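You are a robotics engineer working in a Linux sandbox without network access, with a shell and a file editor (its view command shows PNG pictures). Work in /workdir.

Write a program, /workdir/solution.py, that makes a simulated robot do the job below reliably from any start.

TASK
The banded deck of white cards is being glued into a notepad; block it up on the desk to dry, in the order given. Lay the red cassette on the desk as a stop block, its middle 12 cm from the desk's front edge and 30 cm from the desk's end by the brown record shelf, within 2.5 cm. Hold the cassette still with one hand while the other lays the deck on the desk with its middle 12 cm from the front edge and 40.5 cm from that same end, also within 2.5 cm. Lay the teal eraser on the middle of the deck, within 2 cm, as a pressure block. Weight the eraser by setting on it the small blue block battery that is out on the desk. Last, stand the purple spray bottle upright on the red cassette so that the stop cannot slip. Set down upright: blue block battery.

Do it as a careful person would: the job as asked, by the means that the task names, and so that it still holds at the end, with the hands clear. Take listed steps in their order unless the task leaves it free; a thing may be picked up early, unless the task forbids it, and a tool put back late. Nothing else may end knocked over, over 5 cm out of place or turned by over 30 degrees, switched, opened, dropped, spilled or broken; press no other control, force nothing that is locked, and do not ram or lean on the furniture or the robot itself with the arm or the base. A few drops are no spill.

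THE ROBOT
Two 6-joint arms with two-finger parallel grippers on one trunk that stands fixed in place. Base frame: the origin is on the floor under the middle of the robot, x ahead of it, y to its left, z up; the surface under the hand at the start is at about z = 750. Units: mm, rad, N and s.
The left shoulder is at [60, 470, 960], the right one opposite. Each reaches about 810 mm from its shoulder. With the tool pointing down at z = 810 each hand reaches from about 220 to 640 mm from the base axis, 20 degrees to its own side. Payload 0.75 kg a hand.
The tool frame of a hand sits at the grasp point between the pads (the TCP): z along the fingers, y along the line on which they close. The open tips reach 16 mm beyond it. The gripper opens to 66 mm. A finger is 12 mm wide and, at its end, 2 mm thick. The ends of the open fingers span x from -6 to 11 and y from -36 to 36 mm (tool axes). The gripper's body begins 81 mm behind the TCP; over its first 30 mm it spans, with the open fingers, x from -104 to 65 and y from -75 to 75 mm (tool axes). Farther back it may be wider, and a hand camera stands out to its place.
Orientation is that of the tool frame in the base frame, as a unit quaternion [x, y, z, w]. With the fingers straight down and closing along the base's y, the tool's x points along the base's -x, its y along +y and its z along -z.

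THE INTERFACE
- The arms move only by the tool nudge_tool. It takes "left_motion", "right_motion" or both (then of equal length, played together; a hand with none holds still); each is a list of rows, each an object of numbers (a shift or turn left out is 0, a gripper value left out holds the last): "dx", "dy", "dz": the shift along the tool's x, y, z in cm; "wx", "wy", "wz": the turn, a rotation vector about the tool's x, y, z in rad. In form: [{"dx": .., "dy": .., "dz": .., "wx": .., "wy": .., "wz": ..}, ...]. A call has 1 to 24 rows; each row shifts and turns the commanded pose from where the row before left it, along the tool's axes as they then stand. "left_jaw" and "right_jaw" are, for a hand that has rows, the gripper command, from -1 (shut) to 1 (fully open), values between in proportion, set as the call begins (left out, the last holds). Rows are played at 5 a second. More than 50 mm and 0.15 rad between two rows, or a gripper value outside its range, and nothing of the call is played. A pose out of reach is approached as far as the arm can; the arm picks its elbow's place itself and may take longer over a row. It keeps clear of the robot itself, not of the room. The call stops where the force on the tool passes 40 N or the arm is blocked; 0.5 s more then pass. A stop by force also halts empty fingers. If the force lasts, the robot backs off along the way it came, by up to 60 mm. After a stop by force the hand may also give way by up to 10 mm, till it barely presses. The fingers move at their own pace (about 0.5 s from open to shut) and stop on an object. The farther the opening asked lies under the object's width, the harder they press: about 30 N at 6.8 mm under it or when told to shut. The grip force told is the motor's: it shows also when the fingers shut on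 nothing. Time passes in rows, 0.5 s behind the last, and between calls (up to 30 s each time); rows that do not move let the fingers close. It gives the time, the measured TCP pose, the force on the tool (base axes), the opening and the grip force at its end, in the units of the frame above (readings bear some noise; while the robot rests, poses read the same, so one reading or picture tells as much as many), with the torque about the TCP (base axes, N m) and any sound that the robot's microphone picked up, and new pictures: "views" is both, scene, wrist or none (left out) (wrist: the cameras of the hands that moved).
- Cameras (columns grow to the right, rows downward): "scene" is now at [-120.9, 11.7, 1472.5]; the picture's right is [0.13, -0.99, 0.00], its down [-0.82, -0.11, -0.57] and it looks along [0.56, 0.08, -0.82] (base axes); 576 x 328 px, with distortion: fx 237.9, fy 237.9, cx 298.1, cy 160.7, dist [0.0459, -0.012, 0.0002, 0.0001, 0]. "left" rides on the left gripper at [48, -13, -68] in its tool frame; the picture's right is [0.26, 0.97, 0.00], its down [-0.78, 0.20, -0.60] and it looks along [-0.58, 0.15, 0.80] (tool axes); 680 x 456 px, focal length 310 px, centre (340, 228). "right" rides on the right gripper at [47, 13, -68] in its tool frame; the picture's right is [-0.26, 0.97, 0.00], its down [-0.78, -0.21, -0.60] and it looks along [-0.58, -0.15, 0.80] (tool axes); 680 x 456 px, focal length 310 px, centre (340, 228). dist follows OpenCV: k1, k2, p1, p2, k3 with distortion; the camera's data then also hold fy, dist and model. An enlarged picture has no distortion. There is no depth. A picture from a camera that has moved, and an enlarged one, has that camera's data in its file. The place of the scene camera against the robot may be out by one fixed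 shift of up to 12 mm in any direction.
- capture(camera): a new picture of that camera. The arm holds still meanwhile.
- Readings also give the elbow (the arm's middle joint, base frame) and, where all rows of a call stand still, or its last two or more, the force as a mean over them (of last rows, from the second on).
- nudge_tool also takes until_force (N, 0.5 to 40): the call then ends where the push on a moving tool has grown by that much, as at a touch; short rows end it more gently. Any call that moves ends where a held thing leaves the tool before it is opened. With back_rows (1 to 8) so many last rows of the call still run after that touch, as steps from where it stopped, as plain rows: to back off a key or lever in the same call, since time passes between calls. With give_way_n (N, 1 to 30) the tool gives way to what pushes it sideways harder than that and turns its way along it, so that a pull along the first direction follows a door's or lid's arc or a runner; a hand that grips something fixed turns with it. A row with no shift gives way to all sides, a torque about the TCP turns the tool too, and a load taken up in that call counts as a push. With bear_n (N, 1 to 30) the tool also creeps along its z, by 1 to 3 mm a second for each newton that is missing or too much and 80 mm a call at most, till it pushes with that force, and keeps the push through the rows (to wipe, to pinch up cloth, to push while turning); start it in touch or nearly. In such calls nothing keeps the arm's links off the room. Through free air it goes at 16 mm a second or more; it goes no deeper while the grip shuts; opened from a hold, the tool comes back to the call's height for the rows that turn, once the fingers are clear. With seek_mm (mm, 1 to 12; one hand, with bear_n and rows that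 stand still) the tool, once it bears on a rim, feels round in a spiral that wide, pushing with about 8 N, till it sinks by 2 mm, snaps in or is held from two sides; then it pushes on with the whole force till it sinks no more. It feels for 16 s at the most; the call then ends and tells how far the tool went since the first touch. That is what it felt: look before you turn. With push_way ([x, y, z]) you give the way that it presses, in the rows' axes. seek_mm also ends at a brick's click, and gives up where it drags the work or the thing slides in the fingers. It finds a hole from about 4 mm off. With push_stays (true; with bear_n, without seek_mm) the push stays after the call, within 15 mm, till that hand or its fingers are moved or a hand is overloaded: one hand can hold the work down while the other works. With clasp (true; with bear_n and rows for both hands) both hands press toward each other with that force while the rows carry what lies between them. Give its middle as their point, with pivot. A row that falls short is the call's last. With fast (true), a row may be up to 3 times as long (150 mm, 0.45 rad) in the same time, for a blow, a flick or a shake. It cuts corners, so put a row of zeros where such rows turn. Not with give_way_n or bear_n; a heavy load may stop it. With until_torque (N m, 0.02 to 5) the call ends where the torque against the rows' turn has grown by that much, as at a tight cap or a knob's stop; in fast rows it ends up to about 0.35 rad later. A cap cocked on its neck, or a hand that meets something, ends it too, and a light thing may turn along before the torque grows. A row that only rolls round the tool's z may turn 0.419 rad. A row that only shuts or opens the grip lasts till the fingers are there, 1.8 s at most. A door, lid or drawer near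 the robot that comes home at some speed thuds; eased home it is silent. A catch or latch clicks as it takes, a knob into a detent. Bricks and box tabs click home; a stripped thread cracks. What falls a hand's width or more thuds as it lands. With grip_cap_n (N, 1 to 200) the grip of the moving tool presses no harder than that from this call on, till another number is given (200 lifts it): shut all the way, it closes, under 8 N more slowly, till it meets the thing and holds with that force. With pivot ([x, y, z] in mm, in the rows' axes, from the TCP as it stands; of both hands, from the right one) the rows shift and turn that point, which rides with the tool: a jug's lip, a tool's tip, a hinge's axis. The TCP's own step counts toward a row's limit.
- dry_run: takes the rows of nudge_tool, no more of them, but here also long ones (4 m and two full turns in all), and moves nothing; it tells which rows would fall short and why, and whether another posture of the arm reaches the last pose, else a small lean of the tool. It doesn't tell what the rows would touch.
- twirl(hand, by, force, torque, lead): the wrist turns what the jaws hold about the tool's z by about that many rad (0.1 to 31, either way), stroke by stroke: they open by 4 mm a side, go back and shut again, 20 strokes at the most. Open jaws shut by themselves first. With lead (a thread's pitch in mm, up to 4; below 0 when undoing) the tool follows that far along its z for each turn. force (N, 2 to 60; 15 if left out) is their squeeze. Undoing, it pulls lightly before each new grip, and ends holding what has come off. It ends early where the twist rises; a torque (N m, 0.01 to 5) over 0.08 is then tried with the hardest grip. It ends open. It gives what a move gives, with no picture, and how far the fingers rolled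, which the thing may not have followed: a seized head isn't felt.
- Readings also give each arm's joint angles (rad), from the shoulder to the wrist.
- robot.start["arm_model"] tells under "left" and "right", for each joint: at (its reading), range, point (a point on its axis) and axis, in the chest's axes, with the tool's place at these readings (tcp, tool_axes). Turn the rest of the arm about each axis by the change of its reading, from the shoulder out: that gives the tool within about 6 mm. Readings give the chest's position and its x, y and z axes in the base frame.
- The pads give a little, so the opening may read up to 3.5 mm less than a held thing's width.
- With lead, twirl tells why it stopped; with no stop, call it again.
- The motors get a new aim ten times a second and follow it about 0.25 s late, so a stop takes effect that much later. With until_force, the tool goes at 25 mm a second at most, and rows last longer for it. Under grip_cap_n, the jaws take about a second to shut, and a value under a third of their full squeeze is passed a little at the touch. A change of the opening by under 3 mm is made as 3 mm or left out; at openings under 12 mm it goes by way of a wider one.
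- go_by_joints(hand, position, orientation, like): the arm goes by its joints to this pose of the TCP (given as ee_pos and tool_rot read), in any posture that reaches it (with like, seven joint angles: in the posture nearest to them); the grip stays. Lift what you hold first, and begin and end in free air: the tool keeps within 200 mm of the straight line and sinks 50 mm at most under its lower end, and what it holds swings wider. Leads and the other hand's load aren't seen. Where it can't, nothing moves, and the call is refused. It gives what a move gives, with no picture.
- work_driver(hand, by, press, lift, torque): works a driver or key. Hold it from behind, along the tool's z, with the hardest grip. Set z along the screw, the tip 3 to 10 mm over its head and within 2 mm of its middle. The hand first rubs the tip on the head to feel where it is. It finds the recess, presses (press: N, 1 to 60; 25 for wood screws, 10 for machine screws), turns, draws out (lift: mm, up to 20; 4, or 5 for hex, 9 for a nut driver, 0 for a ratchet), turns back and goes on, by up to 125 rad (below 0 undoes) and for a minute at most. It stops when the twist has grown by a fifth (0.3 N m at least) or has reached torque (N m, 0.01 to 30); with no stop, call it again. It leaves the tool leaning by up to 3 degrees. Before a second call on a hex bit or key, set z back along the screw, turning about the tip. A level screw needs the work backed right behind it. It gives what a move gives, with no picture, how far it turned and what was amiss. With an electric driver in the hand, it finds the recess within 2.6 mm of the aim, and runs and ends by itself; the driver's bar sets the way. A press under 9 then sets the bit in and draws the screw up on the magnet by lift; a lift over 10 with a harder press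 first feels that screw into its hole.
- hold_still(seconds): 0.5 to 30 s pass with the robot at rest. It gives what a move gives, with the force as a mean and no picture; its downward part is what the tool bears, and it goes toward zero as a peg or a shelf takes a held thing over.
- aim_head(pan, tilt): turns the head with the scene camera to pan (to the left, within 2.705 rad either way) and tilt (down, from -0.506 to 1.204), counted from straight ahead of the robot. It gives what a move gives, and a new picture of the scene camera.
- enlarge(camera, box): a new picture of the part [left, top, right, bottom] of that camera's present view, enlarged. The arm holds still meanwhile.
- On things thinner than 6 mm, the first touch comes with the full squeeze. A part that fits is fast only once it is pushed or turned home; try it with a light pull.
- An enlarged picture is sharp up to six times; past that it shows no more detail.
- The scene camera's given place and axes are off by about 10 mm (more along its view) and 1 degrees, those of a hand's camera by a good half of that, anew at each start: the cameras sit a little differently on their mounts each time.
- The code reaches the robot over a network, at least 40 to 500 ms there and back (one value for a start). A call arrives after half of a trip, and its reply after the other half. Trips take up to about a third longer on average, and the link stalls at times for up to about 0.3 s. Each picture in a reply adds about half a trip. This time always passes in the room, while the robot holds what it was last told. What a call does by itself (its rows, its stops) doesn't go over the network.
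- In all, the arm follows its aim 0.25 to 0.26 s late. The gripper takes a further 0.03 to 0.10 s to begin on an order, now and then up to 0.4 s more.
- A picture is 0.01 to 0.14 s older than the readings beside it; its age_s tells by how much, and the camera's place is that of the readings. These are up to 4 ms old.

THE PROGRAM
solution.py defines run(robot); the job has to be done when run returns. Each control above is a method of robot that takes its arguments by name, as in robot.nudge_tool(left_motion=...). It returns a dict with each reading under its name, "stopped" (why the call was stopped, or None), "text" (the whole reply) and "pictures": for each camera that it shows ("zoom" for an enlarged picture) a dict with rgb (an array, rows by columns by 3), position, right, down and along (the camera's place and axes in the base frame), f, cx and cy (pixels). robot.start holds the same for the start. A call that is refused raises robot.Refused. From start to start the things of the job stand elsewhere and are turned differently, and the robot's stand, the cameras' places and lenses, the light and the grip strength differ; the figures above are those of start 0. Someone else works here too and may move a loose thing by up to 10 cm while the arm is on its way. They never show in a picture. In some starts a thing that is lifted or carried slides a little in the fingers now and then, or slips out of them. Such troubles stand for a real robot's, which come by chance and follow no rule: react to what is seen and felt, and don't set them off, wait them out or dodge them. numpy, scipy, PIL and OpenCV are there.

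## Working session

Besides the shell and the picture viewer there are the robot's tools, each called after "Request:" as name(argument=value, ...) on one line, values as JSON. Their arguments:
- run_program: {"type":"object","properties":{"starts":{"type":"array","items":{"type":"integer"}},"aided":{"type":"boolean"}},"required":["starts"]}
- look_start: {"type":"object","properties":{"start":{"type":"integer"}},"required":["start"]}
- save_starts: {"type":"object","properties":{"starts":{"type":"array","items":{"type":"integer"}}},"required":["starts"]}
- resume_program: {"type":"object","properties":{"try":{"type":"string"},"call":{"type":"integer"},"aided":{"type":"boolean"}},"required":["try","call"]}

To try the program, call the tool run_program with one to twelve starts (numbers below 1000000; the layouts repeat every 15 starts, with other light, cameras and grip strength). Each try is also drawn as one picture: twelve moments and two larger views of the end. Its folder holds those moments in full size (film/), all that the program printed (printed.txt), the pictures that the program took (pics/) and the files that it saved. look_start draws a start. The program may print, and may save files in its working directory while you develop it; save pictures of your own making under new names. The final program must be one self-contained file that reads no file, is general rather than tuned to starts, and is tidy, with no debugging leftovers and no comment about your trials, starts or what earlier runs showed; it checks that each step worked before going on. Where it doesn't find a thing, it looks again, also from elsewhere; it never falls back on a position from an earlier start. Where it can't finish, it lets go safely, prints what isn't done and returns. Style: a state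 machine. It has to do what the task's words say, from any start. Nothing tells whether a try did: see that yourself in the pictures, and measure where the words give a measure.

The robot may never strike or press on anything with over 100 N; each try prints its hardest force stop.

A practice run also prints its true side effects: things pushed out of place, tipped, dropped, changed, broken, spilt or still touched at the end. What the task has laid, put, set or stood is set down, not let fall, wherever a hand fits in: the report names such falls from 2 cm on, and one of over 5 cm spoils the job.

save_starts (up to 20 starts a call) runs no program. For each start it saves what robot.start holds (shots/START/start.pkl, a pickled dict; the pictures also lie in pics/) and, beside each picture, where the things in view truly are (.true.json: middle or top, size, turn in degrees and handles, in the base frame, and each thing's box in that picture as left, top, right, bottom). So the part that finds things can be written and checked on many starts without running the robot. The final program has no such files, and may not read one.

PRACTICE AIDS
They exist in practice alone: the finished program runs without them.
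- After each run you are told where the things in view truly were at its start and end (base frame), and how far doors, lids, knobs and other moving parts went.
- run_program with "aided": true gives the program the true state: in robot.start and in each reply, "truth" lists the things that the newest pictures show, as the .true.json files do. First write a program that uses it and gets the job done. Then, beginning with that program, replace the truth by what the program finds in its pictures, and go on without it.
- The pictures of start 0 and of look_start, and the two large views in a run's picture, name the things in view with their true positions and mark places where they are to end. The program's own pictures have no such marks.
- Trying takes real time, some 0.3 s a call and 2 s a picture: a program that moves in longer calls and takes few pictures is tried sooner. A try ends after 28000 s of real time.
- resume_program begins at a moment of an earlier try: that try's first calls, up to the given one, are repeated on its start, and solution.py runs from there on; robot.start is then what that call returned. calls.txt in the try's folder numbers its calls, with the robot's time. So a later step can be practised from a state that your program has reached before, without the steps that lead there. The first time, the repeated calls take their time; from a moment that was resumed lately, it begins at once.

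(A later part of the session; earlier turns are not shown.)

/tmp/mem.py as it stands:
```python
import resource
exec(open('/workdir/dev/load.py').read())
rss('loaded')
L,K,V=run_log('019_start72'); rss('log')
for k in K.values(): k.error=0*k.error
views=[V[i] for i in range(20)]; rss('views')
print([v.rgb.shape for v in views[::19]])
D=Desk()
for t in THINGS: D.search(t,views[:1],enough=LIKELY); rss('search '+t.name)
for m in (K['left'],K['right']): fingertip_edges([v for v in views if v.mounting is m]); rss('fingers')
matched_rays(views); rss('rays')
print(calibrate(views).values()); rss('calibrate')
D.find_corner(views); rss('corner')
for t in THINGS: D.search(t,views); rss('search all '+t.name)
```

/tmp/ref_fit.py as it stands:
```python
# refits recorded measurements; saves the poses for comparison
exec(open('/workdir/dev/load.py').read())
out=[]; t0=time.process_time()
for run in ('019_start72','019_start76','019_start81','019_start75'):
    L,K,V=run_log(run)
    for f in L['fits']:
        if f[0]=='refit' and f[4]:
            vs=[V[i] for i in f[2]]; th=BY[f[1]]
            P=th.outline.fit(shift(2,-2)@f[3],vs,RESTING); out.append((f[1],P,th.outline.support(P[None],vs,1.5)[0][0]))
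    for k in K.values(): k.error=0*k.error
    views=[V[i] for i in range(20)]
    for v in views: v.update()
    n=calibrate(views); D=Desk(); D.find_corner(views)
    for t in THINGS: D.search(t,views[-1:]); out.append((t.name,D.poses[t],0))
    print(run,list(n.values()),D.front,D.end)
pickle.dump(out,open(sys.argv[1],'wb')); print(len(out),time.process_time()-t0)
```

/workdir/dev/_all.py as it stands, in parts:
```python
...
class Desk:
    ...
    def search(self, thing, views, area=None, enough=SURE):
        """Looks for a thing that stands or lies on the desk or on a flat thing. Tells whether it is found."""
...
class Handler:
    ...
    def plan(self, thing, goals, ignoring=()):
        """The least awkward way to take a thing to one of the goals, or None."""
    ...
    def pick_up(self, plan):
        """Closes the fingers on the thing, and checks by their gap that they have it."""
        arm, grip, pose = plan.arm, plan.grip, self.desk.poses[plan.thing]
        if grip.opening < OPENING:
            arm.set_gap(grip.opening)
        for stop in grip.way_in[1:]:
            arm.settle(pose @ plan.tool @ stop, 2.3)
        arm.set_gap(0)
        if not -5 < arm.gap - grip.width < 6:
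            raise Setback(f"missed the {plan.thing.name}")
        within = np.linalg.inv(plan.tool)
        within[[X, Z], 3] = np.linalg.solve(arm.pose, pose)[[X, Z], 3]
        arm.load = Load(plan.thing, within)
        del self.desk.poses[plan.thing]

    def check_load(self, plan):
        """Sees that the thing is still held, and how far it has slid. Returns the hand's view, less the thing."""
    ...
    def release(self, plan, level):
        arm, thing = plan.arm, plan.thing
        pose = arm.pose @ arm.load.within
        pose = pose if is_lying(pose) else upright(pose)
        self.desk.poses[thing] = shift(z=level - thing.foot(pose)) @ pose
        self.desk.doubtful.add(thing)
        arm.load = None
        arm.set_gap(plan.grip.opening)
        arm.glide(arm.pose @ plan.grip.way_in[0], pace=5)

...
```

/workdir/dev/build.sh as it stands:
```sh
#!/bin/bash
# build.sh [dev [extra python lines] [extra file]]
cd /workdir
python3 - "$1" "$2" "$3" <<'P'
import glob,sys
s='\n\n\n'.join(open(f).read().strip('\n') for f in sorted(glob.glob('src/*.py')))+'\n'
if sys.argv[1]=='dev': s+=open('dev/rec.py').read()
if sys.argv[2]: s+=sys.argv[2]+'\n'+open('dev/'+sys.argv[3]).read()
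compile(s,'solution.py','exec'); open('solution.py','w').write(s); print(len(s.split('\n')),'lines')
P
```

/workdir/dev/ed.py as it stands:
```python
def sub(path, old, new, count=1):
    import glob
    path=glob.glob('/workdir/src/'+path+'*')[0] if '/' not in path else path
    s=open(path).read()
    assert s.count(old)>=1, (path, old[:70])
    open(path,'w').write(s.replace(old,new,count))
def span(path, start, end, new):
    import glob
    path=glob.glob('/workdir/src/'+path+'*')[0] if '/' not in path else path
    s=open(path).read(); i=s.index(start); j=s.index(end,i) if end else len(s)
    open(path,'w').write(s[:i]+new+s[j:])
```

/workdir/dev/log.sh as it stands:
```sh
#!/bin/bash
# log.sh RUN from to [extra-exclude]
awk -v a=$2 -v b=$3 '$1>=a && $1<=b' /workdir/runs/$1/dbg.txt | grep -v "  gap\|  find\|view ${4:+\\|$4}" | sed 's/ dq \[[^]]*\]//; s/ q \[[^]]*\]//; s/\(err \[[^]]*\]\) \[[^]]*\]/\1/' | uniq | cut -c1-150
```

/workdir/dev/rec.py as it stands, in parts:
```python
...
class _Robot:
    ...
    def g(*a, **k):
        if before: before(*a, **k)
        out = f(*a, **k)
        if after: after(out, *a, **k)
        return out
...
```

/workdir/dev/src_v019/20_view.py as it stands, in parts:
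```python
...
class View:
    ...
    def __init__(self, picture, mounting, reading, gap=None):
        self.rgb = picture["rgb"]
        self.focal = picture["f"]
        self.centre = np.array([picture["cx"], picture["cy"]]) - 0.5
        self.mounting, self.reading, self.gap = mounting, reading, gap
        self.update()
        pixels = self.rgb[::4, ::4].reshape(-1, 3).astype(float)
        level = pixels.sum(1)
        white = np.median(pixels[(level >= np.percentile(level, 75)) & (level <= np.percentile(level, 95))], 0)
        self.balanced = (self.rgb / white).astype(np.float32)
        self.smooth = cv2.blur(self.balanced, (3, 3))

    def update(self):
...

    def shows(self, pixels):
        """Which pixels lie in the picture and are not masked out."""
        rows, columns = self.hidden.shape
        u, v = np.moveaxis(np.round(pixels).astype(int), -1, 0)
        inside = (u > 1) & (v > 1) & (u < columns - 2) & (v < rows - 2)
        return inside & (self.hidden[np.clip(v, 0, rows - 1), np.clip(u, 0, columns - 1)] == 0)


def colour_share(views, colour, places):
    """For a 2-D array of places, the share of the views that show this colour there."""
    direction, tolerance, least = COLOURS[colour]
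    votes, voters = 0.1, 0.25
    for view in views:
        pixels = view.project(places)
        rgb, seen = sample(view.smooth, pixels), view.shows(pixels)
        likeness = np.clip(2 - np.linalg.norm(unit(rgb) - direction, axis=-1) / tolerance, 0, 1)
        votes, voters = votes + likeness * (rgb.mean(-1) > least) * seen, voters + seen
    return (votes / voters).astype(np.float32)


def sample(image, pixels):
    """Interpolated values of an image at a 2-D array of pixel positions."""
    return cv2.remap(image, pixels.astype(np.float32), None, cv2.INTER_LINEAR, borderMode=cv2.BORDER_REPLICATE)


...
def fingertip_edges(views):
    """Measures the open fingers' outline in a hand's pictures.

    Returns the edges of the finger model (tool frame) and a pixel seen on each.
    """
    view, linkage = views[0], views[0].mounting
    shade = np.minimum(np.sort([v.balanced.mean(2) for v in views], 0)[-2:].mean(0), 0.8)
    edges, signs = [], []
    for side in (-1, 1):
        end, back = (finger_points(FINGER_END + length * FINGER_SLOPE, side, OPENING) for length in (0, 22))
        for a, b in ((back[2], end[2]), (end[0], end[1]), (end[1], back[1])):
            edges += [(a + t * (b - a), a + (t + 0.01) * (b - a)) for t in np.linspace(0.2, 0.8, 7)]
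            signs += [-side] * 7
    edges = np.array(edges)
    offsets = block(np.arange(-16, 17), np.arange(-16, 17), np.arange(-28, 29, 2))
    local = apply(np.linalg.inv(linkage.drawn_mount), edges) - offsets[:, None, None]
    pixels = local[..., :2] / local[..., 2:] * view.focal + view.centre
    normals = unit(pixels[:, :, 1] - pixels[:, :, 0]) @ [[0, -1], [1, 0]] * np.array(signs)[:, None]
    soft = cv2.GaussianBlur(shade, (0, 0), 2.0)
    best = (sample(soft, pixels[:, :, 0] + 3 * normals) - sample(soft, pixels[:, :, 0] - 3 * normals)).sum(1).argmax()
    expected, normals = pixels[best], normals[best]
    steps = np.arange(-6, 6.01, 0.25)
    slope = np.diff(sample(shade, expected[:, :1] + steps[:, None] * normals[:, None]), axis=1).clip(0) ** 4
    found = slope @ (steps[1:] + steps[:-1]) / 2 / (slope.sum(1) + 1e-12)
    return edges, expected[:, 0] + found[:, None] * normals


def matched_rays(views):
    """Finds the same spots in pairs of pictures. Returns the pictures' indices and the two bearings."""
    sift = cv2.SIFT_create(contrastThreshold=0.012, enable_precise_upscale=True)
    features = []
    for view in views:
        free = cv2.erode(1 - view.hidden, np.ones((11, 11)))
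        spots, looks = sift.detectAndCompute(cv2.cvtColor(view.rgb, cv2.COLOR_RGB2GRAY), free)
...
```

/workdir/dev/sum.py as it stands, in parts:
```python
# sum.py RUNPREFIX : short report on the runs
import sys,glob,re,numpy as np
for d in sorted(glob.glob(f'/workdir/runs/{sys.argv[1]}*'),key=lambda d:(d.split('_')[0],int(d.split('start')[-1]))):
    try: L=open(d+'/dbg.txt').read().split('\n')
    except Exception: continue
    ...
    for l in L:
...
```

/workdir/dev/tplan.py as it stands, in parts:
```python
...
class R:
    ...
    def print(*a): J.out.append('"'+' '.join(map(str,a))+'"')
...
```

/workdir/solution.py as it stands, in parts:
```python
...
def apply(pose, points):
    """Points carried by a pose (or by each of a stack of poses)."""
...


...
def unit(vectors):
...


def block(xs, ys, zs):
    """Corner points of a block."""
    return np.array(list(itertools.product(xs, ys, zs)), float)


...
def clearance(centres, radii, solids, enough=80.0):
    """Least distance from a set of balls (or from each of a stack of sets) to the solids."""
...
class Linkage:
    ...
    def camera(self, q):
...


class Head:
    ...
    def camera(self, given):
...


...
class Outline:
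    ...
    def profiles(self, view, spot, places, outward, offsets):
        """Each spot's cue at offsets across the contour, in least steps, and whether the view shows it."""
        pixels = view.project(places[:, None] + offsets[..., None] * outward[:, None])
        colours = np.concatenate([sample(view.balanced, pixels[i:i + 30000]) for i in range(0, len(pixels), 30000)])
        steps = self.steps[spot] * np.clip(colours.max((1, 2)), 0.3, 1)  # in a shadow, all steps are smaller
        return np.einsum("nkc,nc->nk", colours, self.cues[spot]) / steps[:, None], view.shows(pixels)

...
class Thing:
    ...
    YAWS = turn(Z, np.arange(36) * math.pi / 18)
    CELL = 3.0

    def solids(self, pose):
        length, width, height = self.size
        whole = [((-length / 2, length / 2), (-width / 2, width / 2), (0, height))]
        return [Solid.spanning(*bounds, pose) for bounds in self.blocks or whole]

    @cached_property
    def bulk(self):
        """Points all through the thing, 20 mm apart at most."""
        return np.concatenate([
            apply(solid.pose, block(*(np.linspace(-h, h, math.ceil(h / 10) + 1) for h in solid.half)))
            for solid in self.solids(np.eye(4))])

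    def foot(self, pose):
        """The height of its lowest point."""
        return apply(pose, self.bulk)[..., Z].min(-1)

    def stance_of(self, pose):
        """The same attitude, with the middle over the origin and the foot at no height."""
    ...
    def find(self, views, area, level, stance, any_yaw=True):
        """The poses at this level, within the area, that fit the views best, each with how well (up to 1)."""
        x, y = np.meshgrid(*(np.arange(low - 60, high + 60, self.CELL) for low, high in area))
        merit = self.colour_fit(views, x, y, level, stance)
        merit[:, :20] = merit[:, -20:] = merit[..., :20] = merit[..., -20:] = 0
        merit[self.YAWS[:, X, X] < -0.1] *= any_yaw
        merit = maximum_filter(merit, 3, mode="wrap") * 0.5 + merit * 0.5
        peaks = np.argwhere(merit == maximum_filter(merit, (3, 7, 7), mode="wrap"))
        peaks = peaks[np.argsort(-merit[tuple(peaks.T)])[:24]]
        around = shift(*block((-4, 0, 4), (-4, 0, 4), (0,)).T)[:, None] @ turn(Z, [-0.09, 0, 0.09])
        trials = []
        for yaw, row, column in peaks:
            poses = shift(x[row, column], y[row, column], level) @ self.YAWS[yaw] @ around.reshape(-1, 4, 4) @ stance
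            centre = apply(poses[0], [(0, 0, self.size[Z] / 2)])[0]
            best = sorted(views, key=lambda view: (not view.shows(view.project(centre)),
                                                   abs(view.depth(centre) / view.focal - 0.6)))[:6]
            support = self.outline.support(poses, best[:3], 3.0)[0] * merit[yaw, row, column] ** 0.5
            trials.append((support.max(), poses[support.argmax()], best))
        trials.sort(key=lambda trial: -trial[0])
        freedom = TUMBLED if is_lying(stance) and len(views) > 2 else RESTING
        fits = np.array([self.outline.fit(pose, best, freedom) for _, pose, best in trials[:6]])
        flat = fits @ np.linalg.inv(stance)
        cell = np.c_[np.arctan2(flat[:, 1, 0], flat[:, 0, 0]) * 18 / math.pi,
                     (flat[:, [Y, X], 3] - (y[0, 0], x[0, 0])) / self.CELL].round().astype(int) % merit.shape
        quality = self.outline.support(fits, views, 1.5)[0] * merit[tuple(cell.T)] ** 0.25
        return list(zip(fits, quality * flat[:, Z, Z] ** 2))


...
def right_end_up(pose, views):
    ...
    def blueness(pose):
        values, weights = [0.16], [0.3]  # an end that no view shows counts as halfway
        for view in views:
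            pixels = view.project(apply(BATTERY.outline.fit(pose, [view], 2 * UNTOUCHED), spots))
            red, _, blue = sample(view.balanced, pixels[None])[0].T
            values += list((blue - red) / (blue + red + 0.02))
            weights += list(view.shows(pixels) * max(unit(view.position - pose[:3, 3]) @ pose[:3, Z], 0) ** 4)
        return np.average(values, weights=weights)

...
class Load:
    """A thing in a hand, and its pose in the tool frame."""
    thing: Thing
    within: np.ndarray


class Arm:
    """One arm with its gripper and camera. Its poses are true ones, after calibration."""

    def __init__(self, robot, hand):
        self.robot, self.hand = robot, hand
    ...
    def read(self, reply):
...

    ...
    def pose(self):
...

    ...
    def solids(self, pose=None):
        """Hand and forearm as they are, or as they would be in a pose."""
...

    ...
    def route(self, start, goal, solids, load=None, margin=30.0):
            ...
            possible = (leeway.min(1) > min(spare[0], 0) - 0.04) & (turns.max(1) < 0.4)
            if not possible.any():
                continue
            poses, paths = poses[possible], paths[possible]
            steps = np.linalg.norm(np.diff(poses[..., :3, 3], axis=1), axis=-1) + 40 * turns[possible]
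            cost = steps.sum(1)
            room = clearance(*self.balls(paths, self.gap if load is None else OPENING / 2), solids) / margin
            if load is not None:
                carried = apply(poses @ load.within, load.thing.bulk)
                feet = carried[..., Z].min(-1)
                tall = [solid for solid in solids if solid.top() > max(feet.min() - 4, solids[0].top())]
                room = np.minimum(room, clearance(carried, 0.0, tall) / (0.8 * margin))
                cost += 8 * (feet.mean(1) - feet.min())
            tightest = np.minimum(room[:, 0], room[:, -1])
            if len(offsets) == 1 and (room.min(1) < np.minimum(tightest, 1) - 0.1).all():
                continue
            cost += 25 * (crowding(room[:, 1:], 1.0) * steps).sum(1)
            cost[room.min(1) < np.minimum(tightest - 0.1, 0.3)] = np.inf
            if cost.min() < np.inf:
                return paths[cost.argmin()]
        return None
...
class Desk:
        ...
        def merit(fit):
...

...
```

```bash
cd /workdir && cat > /tmp/e.py <<'E'
exec(open('/workdir/dev/ed.py').read())
sub('10', '''def block(xs, ys, zs):''', '''def piecewise(function, items, size):
    """A function's results for many items, worked out so many at a time to spare memory."""
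    return np.concatenate([function(items[first:first + size]) for first in range(0, len(items), size)])


def block(xs, ys, zs):''')
sub('20', '''        white = np.median(pixels[(level >= np.percentile(level, 75)) & (level <= np.percentile(level, 95))], 0)
        self.balanced = (self.rgb / white).astype(np.float32)
        self.smooth = cv2.blur(self.balanced, (3, 3))
''', '''        bright = pixels[(level >= np.percentile(level, 75)) & (level <= np.percentile(level, 95))]
        self.white = np.maximum(np.median(bright, 0), 1).astype(np.float32)
        self.smooth = cv2.blur(self.rgb, (3, 3))
''')
sub('20', '''    def shows(self, pixels):''', '''    def colours(self, pixels, smooth=False):
        """White-balanced colours at a 2-D array of pixel positions."""
        return sample(self.smooth if smooth else self.rgb, pixels) / self.white

    def shows(self, pixels):''')
sub('20', 'rgb, seen = sample(view.smooth, pixels), view.shows(pixels)', 'rgb, seen = view.colours(pixels, smooth=True), view.shows(pixels)')
sub('20', '''    return cv2.remap(image, pixels.astype(np.float32), None, cv2.INTER_LINEAR, borderMode=cv2.BORDER_REPLICATE)
''', '''    return piecewise(lambda part: cv2.remap(image, part, None, cv2.INTER_LINEAR, borderMode=cv2.BORDER_REPLICATE),
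                     pixels.astype(np.float32), 30000)
''')
sub('20', '[v.balanced.mean(2) for v in views]', '[(v.rgb / v.white).mean(2) for v in views]')
span('20', '''    offsets = block(np.arange(-16, 17)''', '''    steps = np.arange(-6, 6.01, 0.25)''', '''    soft = cv2.GaussianBlur(shade, (0, 0), 2.0)

    def seen_from(offsets):
        """The edges' pixels and the ways outward from them, for each offset of the camera."""
        local = apply(np.linalg.inv(linkage.drawn_mount), edges) - offsets[:, None, None]
        pixels = local[..., :2] / local[..., 2:] * view.focal + view.centre
        return pixels[:, :, 0], unit(pixels[:, :, 1] - pixels[:, :, 0]) @ [[0, -1], [1, 0]] * np.array(signs)[:, None]

    def contrast(offsets):
        pixels, normals = seen_from(offsets)
        return (sample(soft, pixels + 3 * normals) - sample(soft, pixels - 3 * normals)).sum(1)

    offsets = block(np.arange(-16, 17), np.arange(-16, 17), np.arange(-28, 29, 2))
    (expected,), (normals,) = seen_from(offsets[[piecewise(contrast, offsets, 2000).argmax()]])
''')
sub('20', 'sample(shade, expected[:, :1] + steps[:, None] * normals[:, None])', 'sample(shade, expected[:, None] + steps[:, None] * normals[:, None])')
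sub('20', 'return edges, expected[:, 0] + found[:, None] * normals', 'return edges, expected + found[:, None] * normals')
sub('30', '''        colours = np.concatenate([sample(view.balanced, pixels[i:i + 30000]) for i in range(0, len(pixels), 30000)])
''', '''        colours = view.colours(pixels)
''')
sub('30', 'sample(view.balanced, pixels[None])[0].T', 'view.colours(pixels[None])[0].T')
sub('30', '''        return apply(pose, self.bulk)[..., Z].min(-1)
''', '''        return (pose[..., Z, :3] @ self.corners.T).min(-1) + pose[..., Z, 3]
''')
sub('30', '''    def foot(self, pose):''', '''    @cached_property
    def corners(self):
        return np.concatenate([solid.corners() for solid in self.solids(np.eye(4))])

    def foot(self, pose):''')
sub('30', '''        peaks = np.argwhere(merit == maximum_filter(merit, (3, 7, 7), mode="wrap"))
        peaks = peaks[np.argsort(-merit[tuple(peaks.T)])[:24]]
''', '''        peaks = np.flatnonzero(merit == maximum_filter(merit, (3, 7, 7), mode="wrap"))
        peaks = peaks[np.argsort(-merit.flat[peaks])[:24]]
''')
sub('30', 'for yaw, row, column in peaks:', 'for yaw, row, column in zip(*np.unravel_index(peaks, merit.shape)):')
sub('40', '''                carried = apply(poses @ load.within, load.thing.bulk)
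                feet = carried[..., Z].min(-1)
''', '''                feet = load.thing.foot(poses @ load.within)
''')
sub('40', '''                room = np.minimum(room, clearance(carried, 0.0, tall) / (0.8 * margin))
''', '''                passing = piecewise(lambda some: clearance(apply(some @ load.within, load.thing.bulk), 0.0, tall), poses, 16)
                room = np.minimum(room, passing / (0.8 * margin))
''')
E
cat dev/ed.py; python3 /tmp/e.py; sed -i 's/v\.balanced/(v.rgb\/v.white)/g' dev/load.py; dev/build.sh; awk 'length>120' solution.py; sed -n '/^def fingertip_edges/,/^def matched/p' src/20_view.py
```

```text
def sub(path, old, new, count=1):
    import glob
    path=glob.glob('/workdir/src/'+path+'*')[0] if '/' not in path else path
    s=open(path).read()
    assert s.count(old)>=1, (path, old[:70])
    open(path,'w').write(s.replace(old,new,count))
def span(path, start, end, new):
    import glob
    path=glob.glob('/workdir/src/'+path+'*')[0] if '/' not in path else path
    s=open(path).read(); i=s.index(start); j=s.index(end,i) if end else len(s)
    open(path,'w').write(s[:i]+new+s[j:])
1814 lines
                passing = piecewise(lambda some: clearance(apply(some @ load.within, load.thing.bulk), 0.0, tall), poses, 16)
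def fingertip_edges(views):
    """Measures the open fingers' outline in a hand's pictures.

    Returns the edges of the finger model (tool frame) and a pixel seen on each.
    """
    view, linkage = views[0], views[0].mounting
    shade = np.minimum(np.sort([(v.rgb / v.white).mean(2) for v in views], 0)[-2:].mean(0), 0.8)
    edges, signs = [], []
    for side in (-1, 1):
        end, back = (finger_points(FINGER_END + length * FINGER_SLOPE, side, OPENING) for length in (0, 22))
        for a, b in ((back[2], end[2]), (end[0], end[1]), (end[1], back[1])):
            edges += [(a + t * (b - a), a + (t + 0.01) * (b - a)) for t in np.linspace(0.2, 0.8, 7)]
            signs += [-side] * 7
    edges = np.array(edges)
    soft = cv2.GaussianBlur(shade, (0, 0), 2.0)

    def seen_from(offsets):
        """The edges' pixels and the ways outward from them, for each offset of the camera."""
        local = apply(np.linalg.inv(linkage.drawn_mount), edges) - offsets[:, None, None]
        pixels = local[..., :2] / local[..., 2:] * view.focal + view.centre
        return pixels[:, :, 0], unit(pixels[:, :, 1] - pixels[:, :, 0]) @ [[0, -1], [1, 0]] * np.array(signs)[:, None]

    def contrast(offsets):
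        pixels, normals = seen_from(offsets)
        return (sample(soft, pixels + 3 * normals) - sample(soft, pixels - 3 * normals)).sum(1)

    offsets = block(np.arange(-16, 17), np.arange(-16, 17), np.arange(-28, 29, 2))
    (expected,), (normals,) = seen_from(offsets[[piecewise(contrast, offsets, 2000).argmax()]])
    steps = np.arange(-6, 6.01, 0.25)
    slope = np.diff(sample(shade, expected[:, None] + steps[:, None] * normals[:, None]), axis=1).clip(0) ** 4
    found = slope @ (steps[1:] + steps[:-1]) / 2 / (slope.sum(1) + 1e-12)
    return edges, expected + found[:, None] * normals


def matched_rays(views):
```

```bash
cd /workdir && cat > /tmp/e.py <<'E'
exec(open('/workdir/dev/ed.py').read())
sub('40', '''                passing = piecewise(lambda some: clearance(apply(some @ load.within, load.thing.bulk), 0.0, tall), poses, 16)
                room = np.minimum(room, passing / (0.8 * margin))
''', '''                room = np.minimum(room, load.room(poses, tall) / (0.8 * margin))
''')
sub('40', '''    within: np.ndarray

''', '''    within: np.ndarray

    def room(self, tools, solids):
        """Least distance from the thing to the solids, for a stack of tool poses."""
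        return piecewise(lambda some: clearance(apply(some @ self.within, self.thing.bulk), 0.0, solids), tools, 16)

''')
E
python3 /tmp/e.py; dev/build.sh; awk 'length>120' solution.py; (python3 /tmp/mem.py > /tmp/mem.txt &) ; python3 /tmp/ref_fit.py /tmp/fit_b.pkl; cat /tmp/mem.txt; python3 - <<'E'
import pickle,numpy as np
a=pickle.load(open('/tmp/fit_a.pkl','rb')); b=pickle.load(open('/tmp/fit_b.pkl','rb'))
d=np.array([np.linalg.norm(x[1][:3,3]-y[1][:3,3]) for x,y in zip(a,b)]); s=np.array([y[2]-x[2] for x,y in zip(a,b)])
print(np.percentile(d,[50,90,99,100]).round(2), np.percentile(s,[0,10,50,90,100]).round(3))
for x,y,e in zip(a,b,d):
    if e>0.8: print(x[0],round(e,1),round(x[2],2),round(y[2],2))
E
/usr/bin/time -v python3 dev/tplan.py 2 1 2>&1 | grep -v "^\s" ; /usr/bin/time -v python3 dev/tplan.py 6 3 0,3,5,8 2>&1 | grep "Maximum res"
```

```text
1817 lines
019_start72 [236, 459, 385] 248.0 353.0
019_start76 [231, 684, 345] 296.0 396.0
019_start81 [373, 875, 592] 195.0 303.0
019_start75 [315, 594, 573] 201.0 346.0
130 65.40842257700001
loaded peak MB 92 now 93
log peak MB 127 now 127
views peak MB 171 now 171
[(326, 576, 3), (326, 576, 3)]
search cassette peak MB 225 now 173
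search deck peak MB 225 now 173
search eraser peak MB 225 now 194
search battery peak MB 232 now 173
search bottle peak MB 232 now 173
fingers peak MB 232 now 190
fingers peak MB 232 now 190
rays peak MB 253 now 202
dict_values([236, 459, 385])
calibrate peak MB 255 now 203
corner peak MB 275 now 205
search all cassette peak MB 275 now 196
search all deck peak MB 275 now 220
search all eraser peak MB 275 now 196
search all battery peak MB 275 now 196
search all bottle peak MB 275 now 216
[0.01 0.08 0.29 1.93] [-0.012 -0.002  0.     0.002  0.061]
deck 1.9 0.43 0.46
bash: line 227: /usr/bin/time: No such file or directory
```

```bash
cd /workdir && echo 'import resource; print("peak MB", resource.getrusage(resource.RUSAGE_SELF).ru_maxrss//1024)' >> dev/tplan.py; (python3 dev/tplan.py 6 3 0,3,5,8,9,11 > /tmp/a.txt &); python3 dev/tplan.py 2 1 | cut -c1-260; cat /tmp/a.txt; python3 dev/sum.py 019 "STOPPED" | cut -c1-170
```

```text
0 bottle(437 169 y43) cass:l0 q1.9 0° | hold 30° | deck:r0 q1.9 0° | eras:r0 q1.9 0° | batt:r0 q1.1 20° | bott:l0 q1.3 0° | "done" 1s
1 bottle(524 286 y117) cass:l1 q1.8 10° | hold 20° | deck:r1 q1.6 20° | eras:r0 q1.0 20° | batt:l0 q0.8 40° | bott:l0 q1.3 10° | "done" 1s
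2 bottle(477 212 y-83) cass:l1 q1.4 20° | hold 30° | deck:r0 q2.0 10° | eras:r0 q1.5 0° | batt:r0 q1.2 20° | bott:l0 q1.6 30° | "done" 2s
3 bottle(495 225 y-51) cass:l1 q1.8 0° | hold 20° | deck:r0 q2.1 0° | eras:r0 q1.3 0° | batt:l1 q1.3 30° | bott:l0 q1.3 10° | "done" 1s
4 bottle(499 336 y-11) cass:l1 q2.1 0° | hold 20° | deck:r0 q1.7 10° | eras:r0 q1.5 10° | batt:l1 q1.2 20° | bott:l0 q1.4 0° | "done" 1s
5 bottle(486 137 y-149) cass:l1 q1.6 20° | hold 20° | deck:r0 q1.8 10° | eras:r0 q1.1 10° | batt:r1 q0.9 30° | bott:l0 q1.1 20° | "done" 2s
6 bottle(512 123 y-91) cass:l0 q1.9 10° | hold 20° | deck:r0 q2.1 0° | eras:r0 q1.7 0° | batt:r0 q1.1 20° | bott:l0 q1.1 30° | "done" 1s
7 bottle(510 284 y-98) cass:l1 q1.4 10° | hold 30° | deck:r1 q1.7 20° | eras:r0 q1.0 20° | batt:l1 q1.3 20° | bott:l0 q1.3 10° | "done" 2s
8 bottle(411 229 y14) cass:l0 q1.6 10° | hold 20° | deck:r0 q2.1 0° | eras:r0 q1.5 0° | batt:r1 q1.1 20° | bott:l0 q1.4 20° | "done" 1s
9 bottle(435 127 y123) cass:r0 q0.9 20° | hold 30° | deck:r0 q2.1 0° | eras:r0 q1.9 0° | batt:r1 q1.0 10° | bott:l0 q1.5 20° | "done" 2s
10 bottle(524 125 y-51) cass:l0 q1.8 10° | hold 20° | deck:r0 q1.8 0° | eras:r0 q1.1 10° | batt:r0 q1.1 30° | bott:l0 q1.1 20° | "done" 2s
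11 bottle(452 155 y169) cass:r0 q1.0 20° | hold 30° | deck:r0 q2.0 0° | eras:r0 q1.4 0° | batt:r1 q0.9 30° | bott:l0 q1.5 20° | "done" 2s
12 bottle(516 182 y54) cass:l1 q1.7 0° | hold 20° | deck:r0 q1.8 0° | eras:r0 q1.6 0° | batt:r0 q1.1 30° | bott:l0 q0.9 30° | "done" 1s
13 bottle(502 212 y162) cass:l0 q1.8 10° | hold 20° | deck:r0 q1.9 0° | eras:r0 q1.4 0° | batt:l0 q1.2 10° | bott:l0 q1.3 10° | "done" 1s
14 bottle(399 139 y94) cass:r0 q1.3 30° | hold 30° | deck:r0 q2.0 0° | eras:r0 q1.3 0° | batt:r1 q1.2 30° | bott:l0 q1.3 0° | "done" 2s
peak MB 124
0 bottle(393 208 top62) (343 109)aside bott:l1 q1.8 30° | bott:l0 q1.4 0° | "done" 1s
3 bottle(487 246 top14) (380 218)aside bott:l1 q1.1 15° | bott:l0 q1.5 10° | "done" 1s
5 bottle(365 299 top114) (411 198)aside bott:l1 q2.5 30° | bott:l0 q1.7 0° | "done" 1s
8 bottle(507 199 top61) (455 101)aside bott:l1 q1.2 30° | bott:l0 q1.2 20° | "done" 1s
9 bottle(449 40 top-93) (455 151)aside bott:r1 q1.2 30° | bott:l0 q2.0 20° | "done" 2s
11 bottle(466 51 top-114) (513 152)aside bott:l1 q1.1 15° | bott:l0 q1.1 20° | "done" 2s
peak MB 117
== 019_start70 ['159.3', '#52'] glide rms [0. 0. 0.] max [0 0 0]
== 019_start71 ['644.1', '#280'] glide rms [1.3 1.4 3.4] max [ 3.8  4.2 12.8]
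    202.9 #61 SEEK cassette
    262.9 #87 SAID GRASP: missed the cassette
    644.1 #280 SAID done
    644.1 #280 SAID t 644.1 calls 280 views 91 cpu 35
== 019_start72 ['536.4', '#228'] glide rms [1.1 1.  2.5] max [3.4 2.7 7.3]
    536.4 #228 SAID done
    536.4 #228 SAID t 536.4 calls 228 views 78 cpu 29
== 019_start73 ['543.8', '#249'] glide rms [1. 1. 2.] max [3.1 3.  9.5]
    203.2 #68 STOPPED stopped in row 6 (left hand): the held thing left the tool; the commanded pose is now the measured one
    203.2 #68 SAID CARRY: stopped in row 6 (left hand): the held thing left the tool; the commanded pose is now the measured one
    219.2 #76 SEEK cassette
    543.8 #249 SAID done
    543.8 #249 SAID t 543.8 calls 249 views 83 cpu 32
== 019_start74 ['486.6', '#220'] glide rms [1.1 1.4 2.7] max [3.2 4.2 8.6]
    486.6 #220 SAID done
    486.6 #220 SAID t 486.6 calls 220 views 72 cpu 33
== 019_start75 ['513.2', '#229'] glide rms [1.1 1.6 2.8] max [3.4 4.1 7.6]
    513.2 #229 SAID done
    513.2 #229 SAID t 513.2 calls 229 views 76 cpu 36
== 019_start76 ['527.0', '#227'] glide rms [1.2 1.  3. ] max [2.8 3.4 9.1]
    527.0 #227 SAID done
    527.0 #227 SAID t 527.0 calls 227 views 79 cpu 31
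== 019_start77 ['532.8', '#236'] glide rms [1.1 1.  2.8] max [ 3.4  2.9 10.8]
    532.8 #236 SAID done
    532.8 #236 SAID t 532.8 calls 236 views 80 cpu 32
== 019_start78 ['541.6', '#226'] glide rms [1.2 1.1 2.6] max [2.5 2.9 9.6]
    541.6 #226 SAID done
    541.6 #226 SAID t 541.6 calls 226 views 80 cpu 37
== 019_start79 ['486.6', '#229'] glide rms [1.3 1.3 3.2] max [ 3.9  3.2 11. ]
    486.6 #229 SAID done
    486.6 #229 SAID t 486.6 calls 229 views 76 cpu 31
== 019_start80 ['440.0', '#219'] glide rms [1.3 1.2 2.4] max [5.1 3.4 7.6]
    440.0 #219 SAID done
    440.0 #219 SAID t 440.0 calls 219 views 70 cpu 34
== 019_start81 ['573.1', '#266'] glide rms [1.2 1.2 2.3] max [4.2 2.5 8.9]
    279.1 #106 STOPPED stopped in row 7 (right hand): the held thing left the tool; the commanded pose is now the measured one
    279.1 #106 SAID CARRY: stopped in row 7 (right hand): the held thing left the tool; the commanded pose is now the measured one
    305.9 #119 SEEK deck
    573.1 #266 SAID done
    573.1 #266 SAID t 573.1 calls 266 views 85 cpu 35
```

```bash
cd /workdir && dev/log.sh 019_start71 150 320
```

```text
 166.0 #52   travel right (250.0 -450.0 1080.0 y-151.4 t0.0) err [ 0.1  0.1 -0.8] gap 66.1
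 166.0 #53 calibrated 20 [263, 747, 290] 15.1s
 166.0 #53     [  1.6   0.5 -13.2  -0.6   0.4   1.1]
 166.0 #53     [ 0.3  0.3 -1.   2.7 -3.8  0.6 -0.1  1.  -1.1  3.8  1.3  0.5 -0.9  0.4]
 166.0 #53     [ 0.1  0.3  0.7 -3.6  0.3 -3.2 -0.1 -0.4 -0.1  2.8 -3.   0.2 -0.3  0.1]
 166.0 #53 corner True 251.0 291.0 750.0 true [195, 0]
 166.0 #53 search cassette [19] True (350.2 70.6 749.9 y-90.9 t0.0)  sup 0.85 shown 1.00
 166.0 #53 search deck [19] True (354.4 -237.3 750.0 y-91.0 t0.0)  sup 0.88 shown 1.00
 166.0 #53 search eraser [19] True (498.8 -225.8 750.0 y-92.3 t0.0)  sup 0.82 shown 1.00
 166.0 #53 search battery [19] True (506.1 0.2 750.0 y-78.7 t0.0)  sup 0.87 shown 1.00
 166.0 #53 search bottle [19] True (509.4 206.3 750.1 y-179.2 t0.0)  sup 0.79 shown 1.00
 166.0 #53 corner True 250.0 292.0 748.8 true [195, 0]
 166.0 #53 APPROACH
 166.0 #53 PLAN cassette left (350.2 69.5 767.1 y89.1 t10.0) -> (370.0 -9.1 767.2 y90.0 t10.0) grip 1 
 193.6 #55   travel left (350.9 118.7 844.7 y89.1 t10.0) err [ 2.3 -0.6  1.7] gap 66.1
 193.6 #56 watch 20 cass 0.84/0.96 deck 0.88/1.00 eras 0.83/1.00 batt 0.86/1.00 bott 0.55/0.14 
 195.4 #57 refit cassette [21] True (350.6 68.1 748.8 y-91.0 t0.0)  sup 0.73 shown 1.00
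 197.9 #58   glide left (350.7 72.2 796.7 y89.0 t10.0) err [-0.5 -0.9  2.5] F [-9.0, 12.1, 2.9] gap 66.1
 199.1 #59 refit cassette [22] False (350.6 68.1 748.8 y-91.0 t0.0)  sup 0.05 shown 0.79
 201.7 #60   glide left (350.9 118.7 844.7 y89.1 t10.0) err [-0.8 -1.2 -0.9] F [10.4, -13.5, -6.9] gap 66.1
 202.9 #61 refit cassette [23] False (350.6 68.1 748.8 y-91.0 t0.0)  sup 0.01 shown 1.00
 202.9 #61 trace cassette [23] False (350.6 68.1 748.8 y-91.0 t0.0)  sup 0.01 shown 1.00
 202.9 #61 SEEK cassette
 221.4 #68 search cassette [24, 25, 26] True (360.2 -24.0 749.4 y-90.2 t0.1)  sup 0.96 shown 2.77
 221.4 #68 APPROACH
 221.4 #68 PLAN cassette right (360.2 -22.9 767.8 y-90.2 t10.1) -> (370.0 -6.9 767.2 y-90.0 t10.0) grip 0 
 229.3 #70   travel left (200.0 420.0 1100.0 y151.4 t0.0) err [-2.1 -0.4 -1.4] gap 66.1
 237.3 #73   travel right (360.0 -72.2 845.4 y-90.2 t10.1) err [ 2.9  0.3 -0.6] gap 66.1
 237.3 #74 watch 27 cass 0.80/0.89 deck 0.88/1.00 eras 0.87/0.77 batt 0.64/0.18 bott 0.79/1.00 
 239.0 #75 refit cassette [28] True (360.2 -25.1 748.5 y-90.3 t0.0)  sup 0.90 shown 1.00
 241.6 #76   glide right (360.2 -29.2 796.4 y-90.3 t10.0) err [-1.2 -0.5  2.1] F [-7.8, -11.6, 4.4] gap 66.1
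 242.8 #77 refit cassette [29] True (360.0 -24.7 748.2 y-90.2 t0.0)  sup 0.88 shown 0.89
 242.8 #77 refit cassette [28, 29] True (360.1 -24.7 748.1 y-90.2 t0.0)  sup 0.93 shown 1.89
 242.8 #77 GRASP
 246.0 #78   glide right (346.0 -26.8 785.0 y-90.2 t16.5) err [ 0.2  0.2 -2.7] F [9.9, 15.7, -7.1] gap 66.1
 247.6 #79   glide right (346.0 -26.8 785.0 y-90.2 t16.5) err [-0.4  0.6 -0.9] F [10.1, 16.3, -7.4] gap 66.1
 249.6 #80   glide right (348.7 -24.8 773.5 y-90.2 t16.5) err [-2.   0.4  2.9] F [-6.5, -10.3, 5.7] gap 66.1
 251.2 #81   glide right (348.7 -24.8 773.5 y-90.2 t16.5) err [ 0.1 -0.8 -0.6] F [-9.7, -14.0, 7.2] gap 66.1
 253.0 #82   glide right (361.7 -24.9 773.5 y-90.2 t16.5) err [2.7 3.6 6.8] F [-9.7, -13.5, 2.8] gap 66.1
 254.8 #83   glide right (361.7 -24.9 773.5 y-90.2 t16.5) err [-0.4 -0.9 -0.5] F [-1.4, -2.9, 6.1] gap 65.9
 257.8 #84   glide right (370.6 -23.7 766.5 y-90.2 t10.0) err [1.6 2.1 7.2] F [-11.5, -14.4, 10.0] gap 65.9
 259.3 #85   glide right (370.6 -23.7 766.5 y-90.2 t10.0) err [2.1 2.8 7.9] F [-1.9, -1.3, 7.2] gap 66.1
 261.1 #86   glide right (370.6 -23.7 766.5 y-90.2 t10.0) err [2.8 3.2 8. ] F [4.8, 5.0, 8.1] gap 65.9
 262.9 #87 SAID GRASP: missed the cassette
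 262.9 #87 RECOVER
 266.8 #89   glide right (371.3 -29.2 823.5 y-89.9 t10.6) err [1.  1.3 4.3] F [11.1, 15.3, -7.0] gap 23.9
 266.8 #90 trace cassette [30] True (403.7 -16.6 748.0 y-86.9 t0.0)  sup 0.76 shown 0.60
 266.8 #90 watch 30 cass 0.75/0.60 deck 0.88/1.00 eras 0.84/0.83 batt 0.44/0.08 bott 0.78/1.00 
 274.7 #92   travel right (250.0 -450.0 1080.0 y-151.4 t0.0) err [-0.9 -0.8 -0.3] gap 23.9
 274.7 #93 watch 31 cass 0.81/1.00 deck 0.88/1.00 eras 0.83/1.00 batt 0.87/1.00 bott 0.78/1.00 
 274.7 #93 APPROACH
 274.7 #93 PLAN cassette right (403.8 -17.7 766.4 y-86.9 t20.0) -> (370.0 -9.2 767.2 y-90.0 t20.0) grip 0 
 283.6 #96   travel right (407.1 -79.6 834.4 y-86.9 t20.0) err [ 0.5 -3.2 -1.2] gap 65.5
 283.6 #97 trace cassette [32] False (403.7 -16.6 748.0 y-86.9 t0.0)  sup 0.63 shown 1.00
 283.6 #97 watch 32 cass 0.63/1.00 deck 0.87/1.00 eras 0.74/0.64 batt 0.85/1.00 bott 0.78/1.00 
 285.5 #98 refit cassette [33] True (403.2 -16.3 749.0 y-87.2 t0.0)  sup 0.90 shown 1.00
 288.1 #99   glide right (403.7 -27.7 795.6 y-87.2 t20.0) err [ 1.5  0.  -0.5] F [-11.9, -13.4, 3.7] gap 65.5
 289.3 #100 refit cassette [34] True (403.1 -17.3 748.5 y-87.2 t0.1)  sup 0.86 shown 0.89
 289.3 #100 refit cassette [33, 34] True (403.1 -16.2 748.5 y-87.2 t0.1)  sup 0.93 shown 1.90
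 289.3 #100 GRASP
 292.6 #101   glide right (389.3 -24.5 784.5 y-87.2 t23.7) err [-1.4 -0.9 -5.1] F [11.7, 15.0, -7.7] gap 65.5
 294.1 #102   glide right (389.3 -24.5 784.5 y-87.2 t23.7) err [0.3 1.2 0.8] F [0.1, -0.8, -9.8] gap 65.5
 295.9 #103   glide right (391.9 -20.4 773.5 y-87.2 t23.7) err [-0.6  1.6  4.4] F [-9.3, -11.6, 4.9] gap 65.5
 297.5 #104   glide right (391.9 -20.4 773.5 y-87.2 t23.7) err [ 0.2  0.9 -0.1] F [-8.9, -9.5, 5.0] gap 65.5
 299.3 #105   glide right (404.9 -19.7 773.5 y-87.2 t23.7) err [ 0.8  0.6 -0.2] F [-11.9, -13.5, 3.8] gap 65.5
 302.3 #106   glide right (413.6 -16.9 766.8 y-87.2 t19.9) err [0.5 1.4 0.1] F [-14.6, -13.4, 4.8] gap 65.5
 306.1 #108   glide right (415.1 -15.6 787.4 y-87.0 t20.0) err [ 0.7 -0.  -3.2] F [8.6, 9.9, -8.9] gap 62.3
 309.5 #110   travel right (369.9 -7.2 787.7 y-90.3 t20.0) err [-1.  -0.2 -1.5] gap 62.3
 310.7 #111 SET_DOWN
 312.7 #112   glide right (370.0 -6.9 774.5 y-90.2 t20.0) err [-0.2 -0.1  4.5] F [-4.4, -4.7, 5.6] gap 62.3
 314.3 #113   glide right (370.0 -6.9 774.5 y-90.2 t20.0) err [1.5 1.  0.9] F [-3.8, -7.7, 4.2] gap 62.3
 315.9 #114   glide right (370.0 -6.9 774.5 y-90.2 t20.0) err [ 0.8  0.1 -0.3] F [2.5, 1.9, 2.9] gap 62.3
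 317.5 #115   glide right (370.0 -6.9 769.5 y-90.2 t20.0) err [-2.  -0.7 -2.1] F [-8.4, -9.3, 5.6] gap 62.3
 319.5 #116   pressed right (370.1 -6.6 767.1 y-90.4 t20.0) F [-5.6, -5.4, 7.2] gap 62.3
```

```bash
cd /workdir && cat > /tmp/st.py <<'E'
import glob,re,numpy as np,collections
R=collections.defaultdict(list)
for d in sorted(glob.glob('runs/01[2-9]*/dbg.txt')):
    L=open(d).read().split('\n'); th=None; g=None; ing=False
    for i,l in enumerate(L):
        m=re.search(r' PLAN (\w+) (\w+)',l)
        if m: th=m.group(1)
        if l.endswith(' GRASP'): ing=True
        if ' glide ' in l: g=[float(v) for v in re.search(r'err \[(.*?)\]',l).group(1).split()]
        if ing and re.search(r' gap \w+ 0 ',l):
            ing=False; miss='missed' in L[i+1]
            R[th].append((g[2],np.hypot(*g[:2]),miss,d.split('/')[1]))
for th,v in R.items():
    z=np.array([x[0] for x in v]); print(th,len(v),np.percentile(z,[0,10,50,90,100]).round(1),[x for x in v if x[2] or x[0]>3])
E
python3 /tmp/st.py
```

```text
cassette 41 [-1.2 -0.5  0.1  1.1  8. ] [(8.0, np.float64(4.25205832509386), True, '019_start71')]
deck 39 [-1.4 -1.  -0.3  0.8  1.5] []
eraser 38 [-1.8 -1.2 -0.8  0.5  0.9] []
battery 69 [-3.3 -1.4  0.2  1.9  8.9] [(0.7, np.float64(1.47648230602334), True, '014_start31'), (8.9, np.float64(5.420332093147061), False, '015_start31'), (3.9, np.float64(3.3015148038438356), False, '015_start33'), (5.6, np.float64(3.8288379438153295), False, '015_start35'), (4.2, np.float64(3.2015621187164243), False, '019_start74')]
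bottle 44 [-2.1 -1.6 -0.2  1.4  2.1] []
```

```bash
cd /workdir && cat > /tmp/st.py <<'E'
import glob,re,numpy as np,collections
R=collections.defaultdict(list)
for d in sorted(glob.glob('runs/01[2-9]*/dbg.txt')):
    L=open(d).read().split('\n'); th=None; ing=False
    for i,l in enumerate(L):
        m=re.search(r' PLAN (\w+) (\w+)',l)
        if m: th=m.group(1)
        if l.endswith(' GRASP'): ing=True; seq=[]
        if ing and ' glide ' in l:
            goal=re.search(r'\((.*?)\)',l).group(1); e=[float(v) for v in re.search(r'err \[(.*?)\]',l).group(1).split()]
            if not seq or seq[-1][0]!=goal: seq.append((goal,[]))
            seq[-1][1].append(e[2])
        if ing and re.search(r' gap \w+ 0 ',l):
            ing=False
            if len(seq)==4: R[th].append([s[1][0] for s in seq]+[s[1][-1] for s in seq])
for th,v in R.items():
    print(th,len(v)); print(np.percentile(v,[0,10,50,90,97,100],axis=0).round(1))
E
python3 /tmp/st.py
```

```text
cassette 41
[[-5.1 -1.1 -1.8 -1.2 -2.2 -1.1 -1.8 -1.2]
 [-2.7 -0.5 -1.3 -0.5 -1.3 -0.6 -1.2 -0.5]
 [-0.3  0.8 -0.2  0.1 -0.3  0.5 -0.3  0.1]
 [ 1.3  2.5  3.1  3.   1.   1.6  0.7  1.1]
 [ 1.8  3.3  4.9  6.5  1.1  1.7  1.3  2. ]
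 [ 2.   4.4  6.8  7.6  1.2  1.8  1.4  8. ]]
deck 39
[[-3.6 -1.6 -2.  -2.4 -2.2 -1.1 -1.8 -1.4]
 [-1.2 -0.7 -1.5 -1.1 -1.1 -0.6 -1.4 -1. ]
 [-0.2  0.5 -0.7 -0.3 -0.1  0.4 -0.7 -0.3]
 [ 1.8  1.3  1.   1.   1.1  1.2  0.6  0.8]
 [ 2.9  1.6  1.6  2.4  1.5  1.6  1.4  1.2]
 [ 3.7  1.6  5.5  3.   1.7  1.6  1.6  1.5]]
```

```bash
cd /workdir && cat > /tmp/e.py <<'E'
exec(open('/workdir/dev/ed.py').read())
sub('60', '''        del self.desk.poses[plan.thing]
''', '''        del self.desk.poses[plan.thing]
        self.desk.doubtful.add(plan.thing)
''')
sub('60', '''        self.desk.doubtful.add(thing)
        arm.load = None
''', '''        arm.load = None
''')
E
python3 /tmp/e.py; python3 dev/tplan.py 1 5 0,2,6,13 | cut -c1-250; dev/build.sh dev
```

```text
0 battery(502 -93 y46) cass:l0 q1.8 10° | hold 40° | deck:r0 q1.9 0° | eras:r0 q1.9 0° | batt:r0 q1.1 10° | bott:l0 q1.6 0° | "done" 2s
2 battery(438 -39 y-158) (438 -39)aside batt:r0 q1.3 20° | (493 122)aside bott:l0 q1.2 20° | cass:l1 q1.5 10° | hold 20° | deck:r0 q1.9 0° | eras:r0 q1.5 0° | batt:r0 q1.1 20° | bott:l0 q1.4 30° | "done" 6s
6 cassette(279 213 y-82) cass:l1 q2.3 10° | hold 20° | deck:r0 q2.1 0° | eras:r0 q1.7 0° | batt:r0 q1.1 20° | bott:l0 q1.5 10° | "done" 1s
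13 battery(358 100 y51) (358 100)aside batt:l0 q1.5 0° | cass:l0 q1.9 0° | hold 20° | deck:r0 q1.9 0° | eras:r0 q1.4 0° | batt:l0 q1.2 10° | bott:l0 q1.6 0° | "done" 5s
peak MB 114
1915 lines
```

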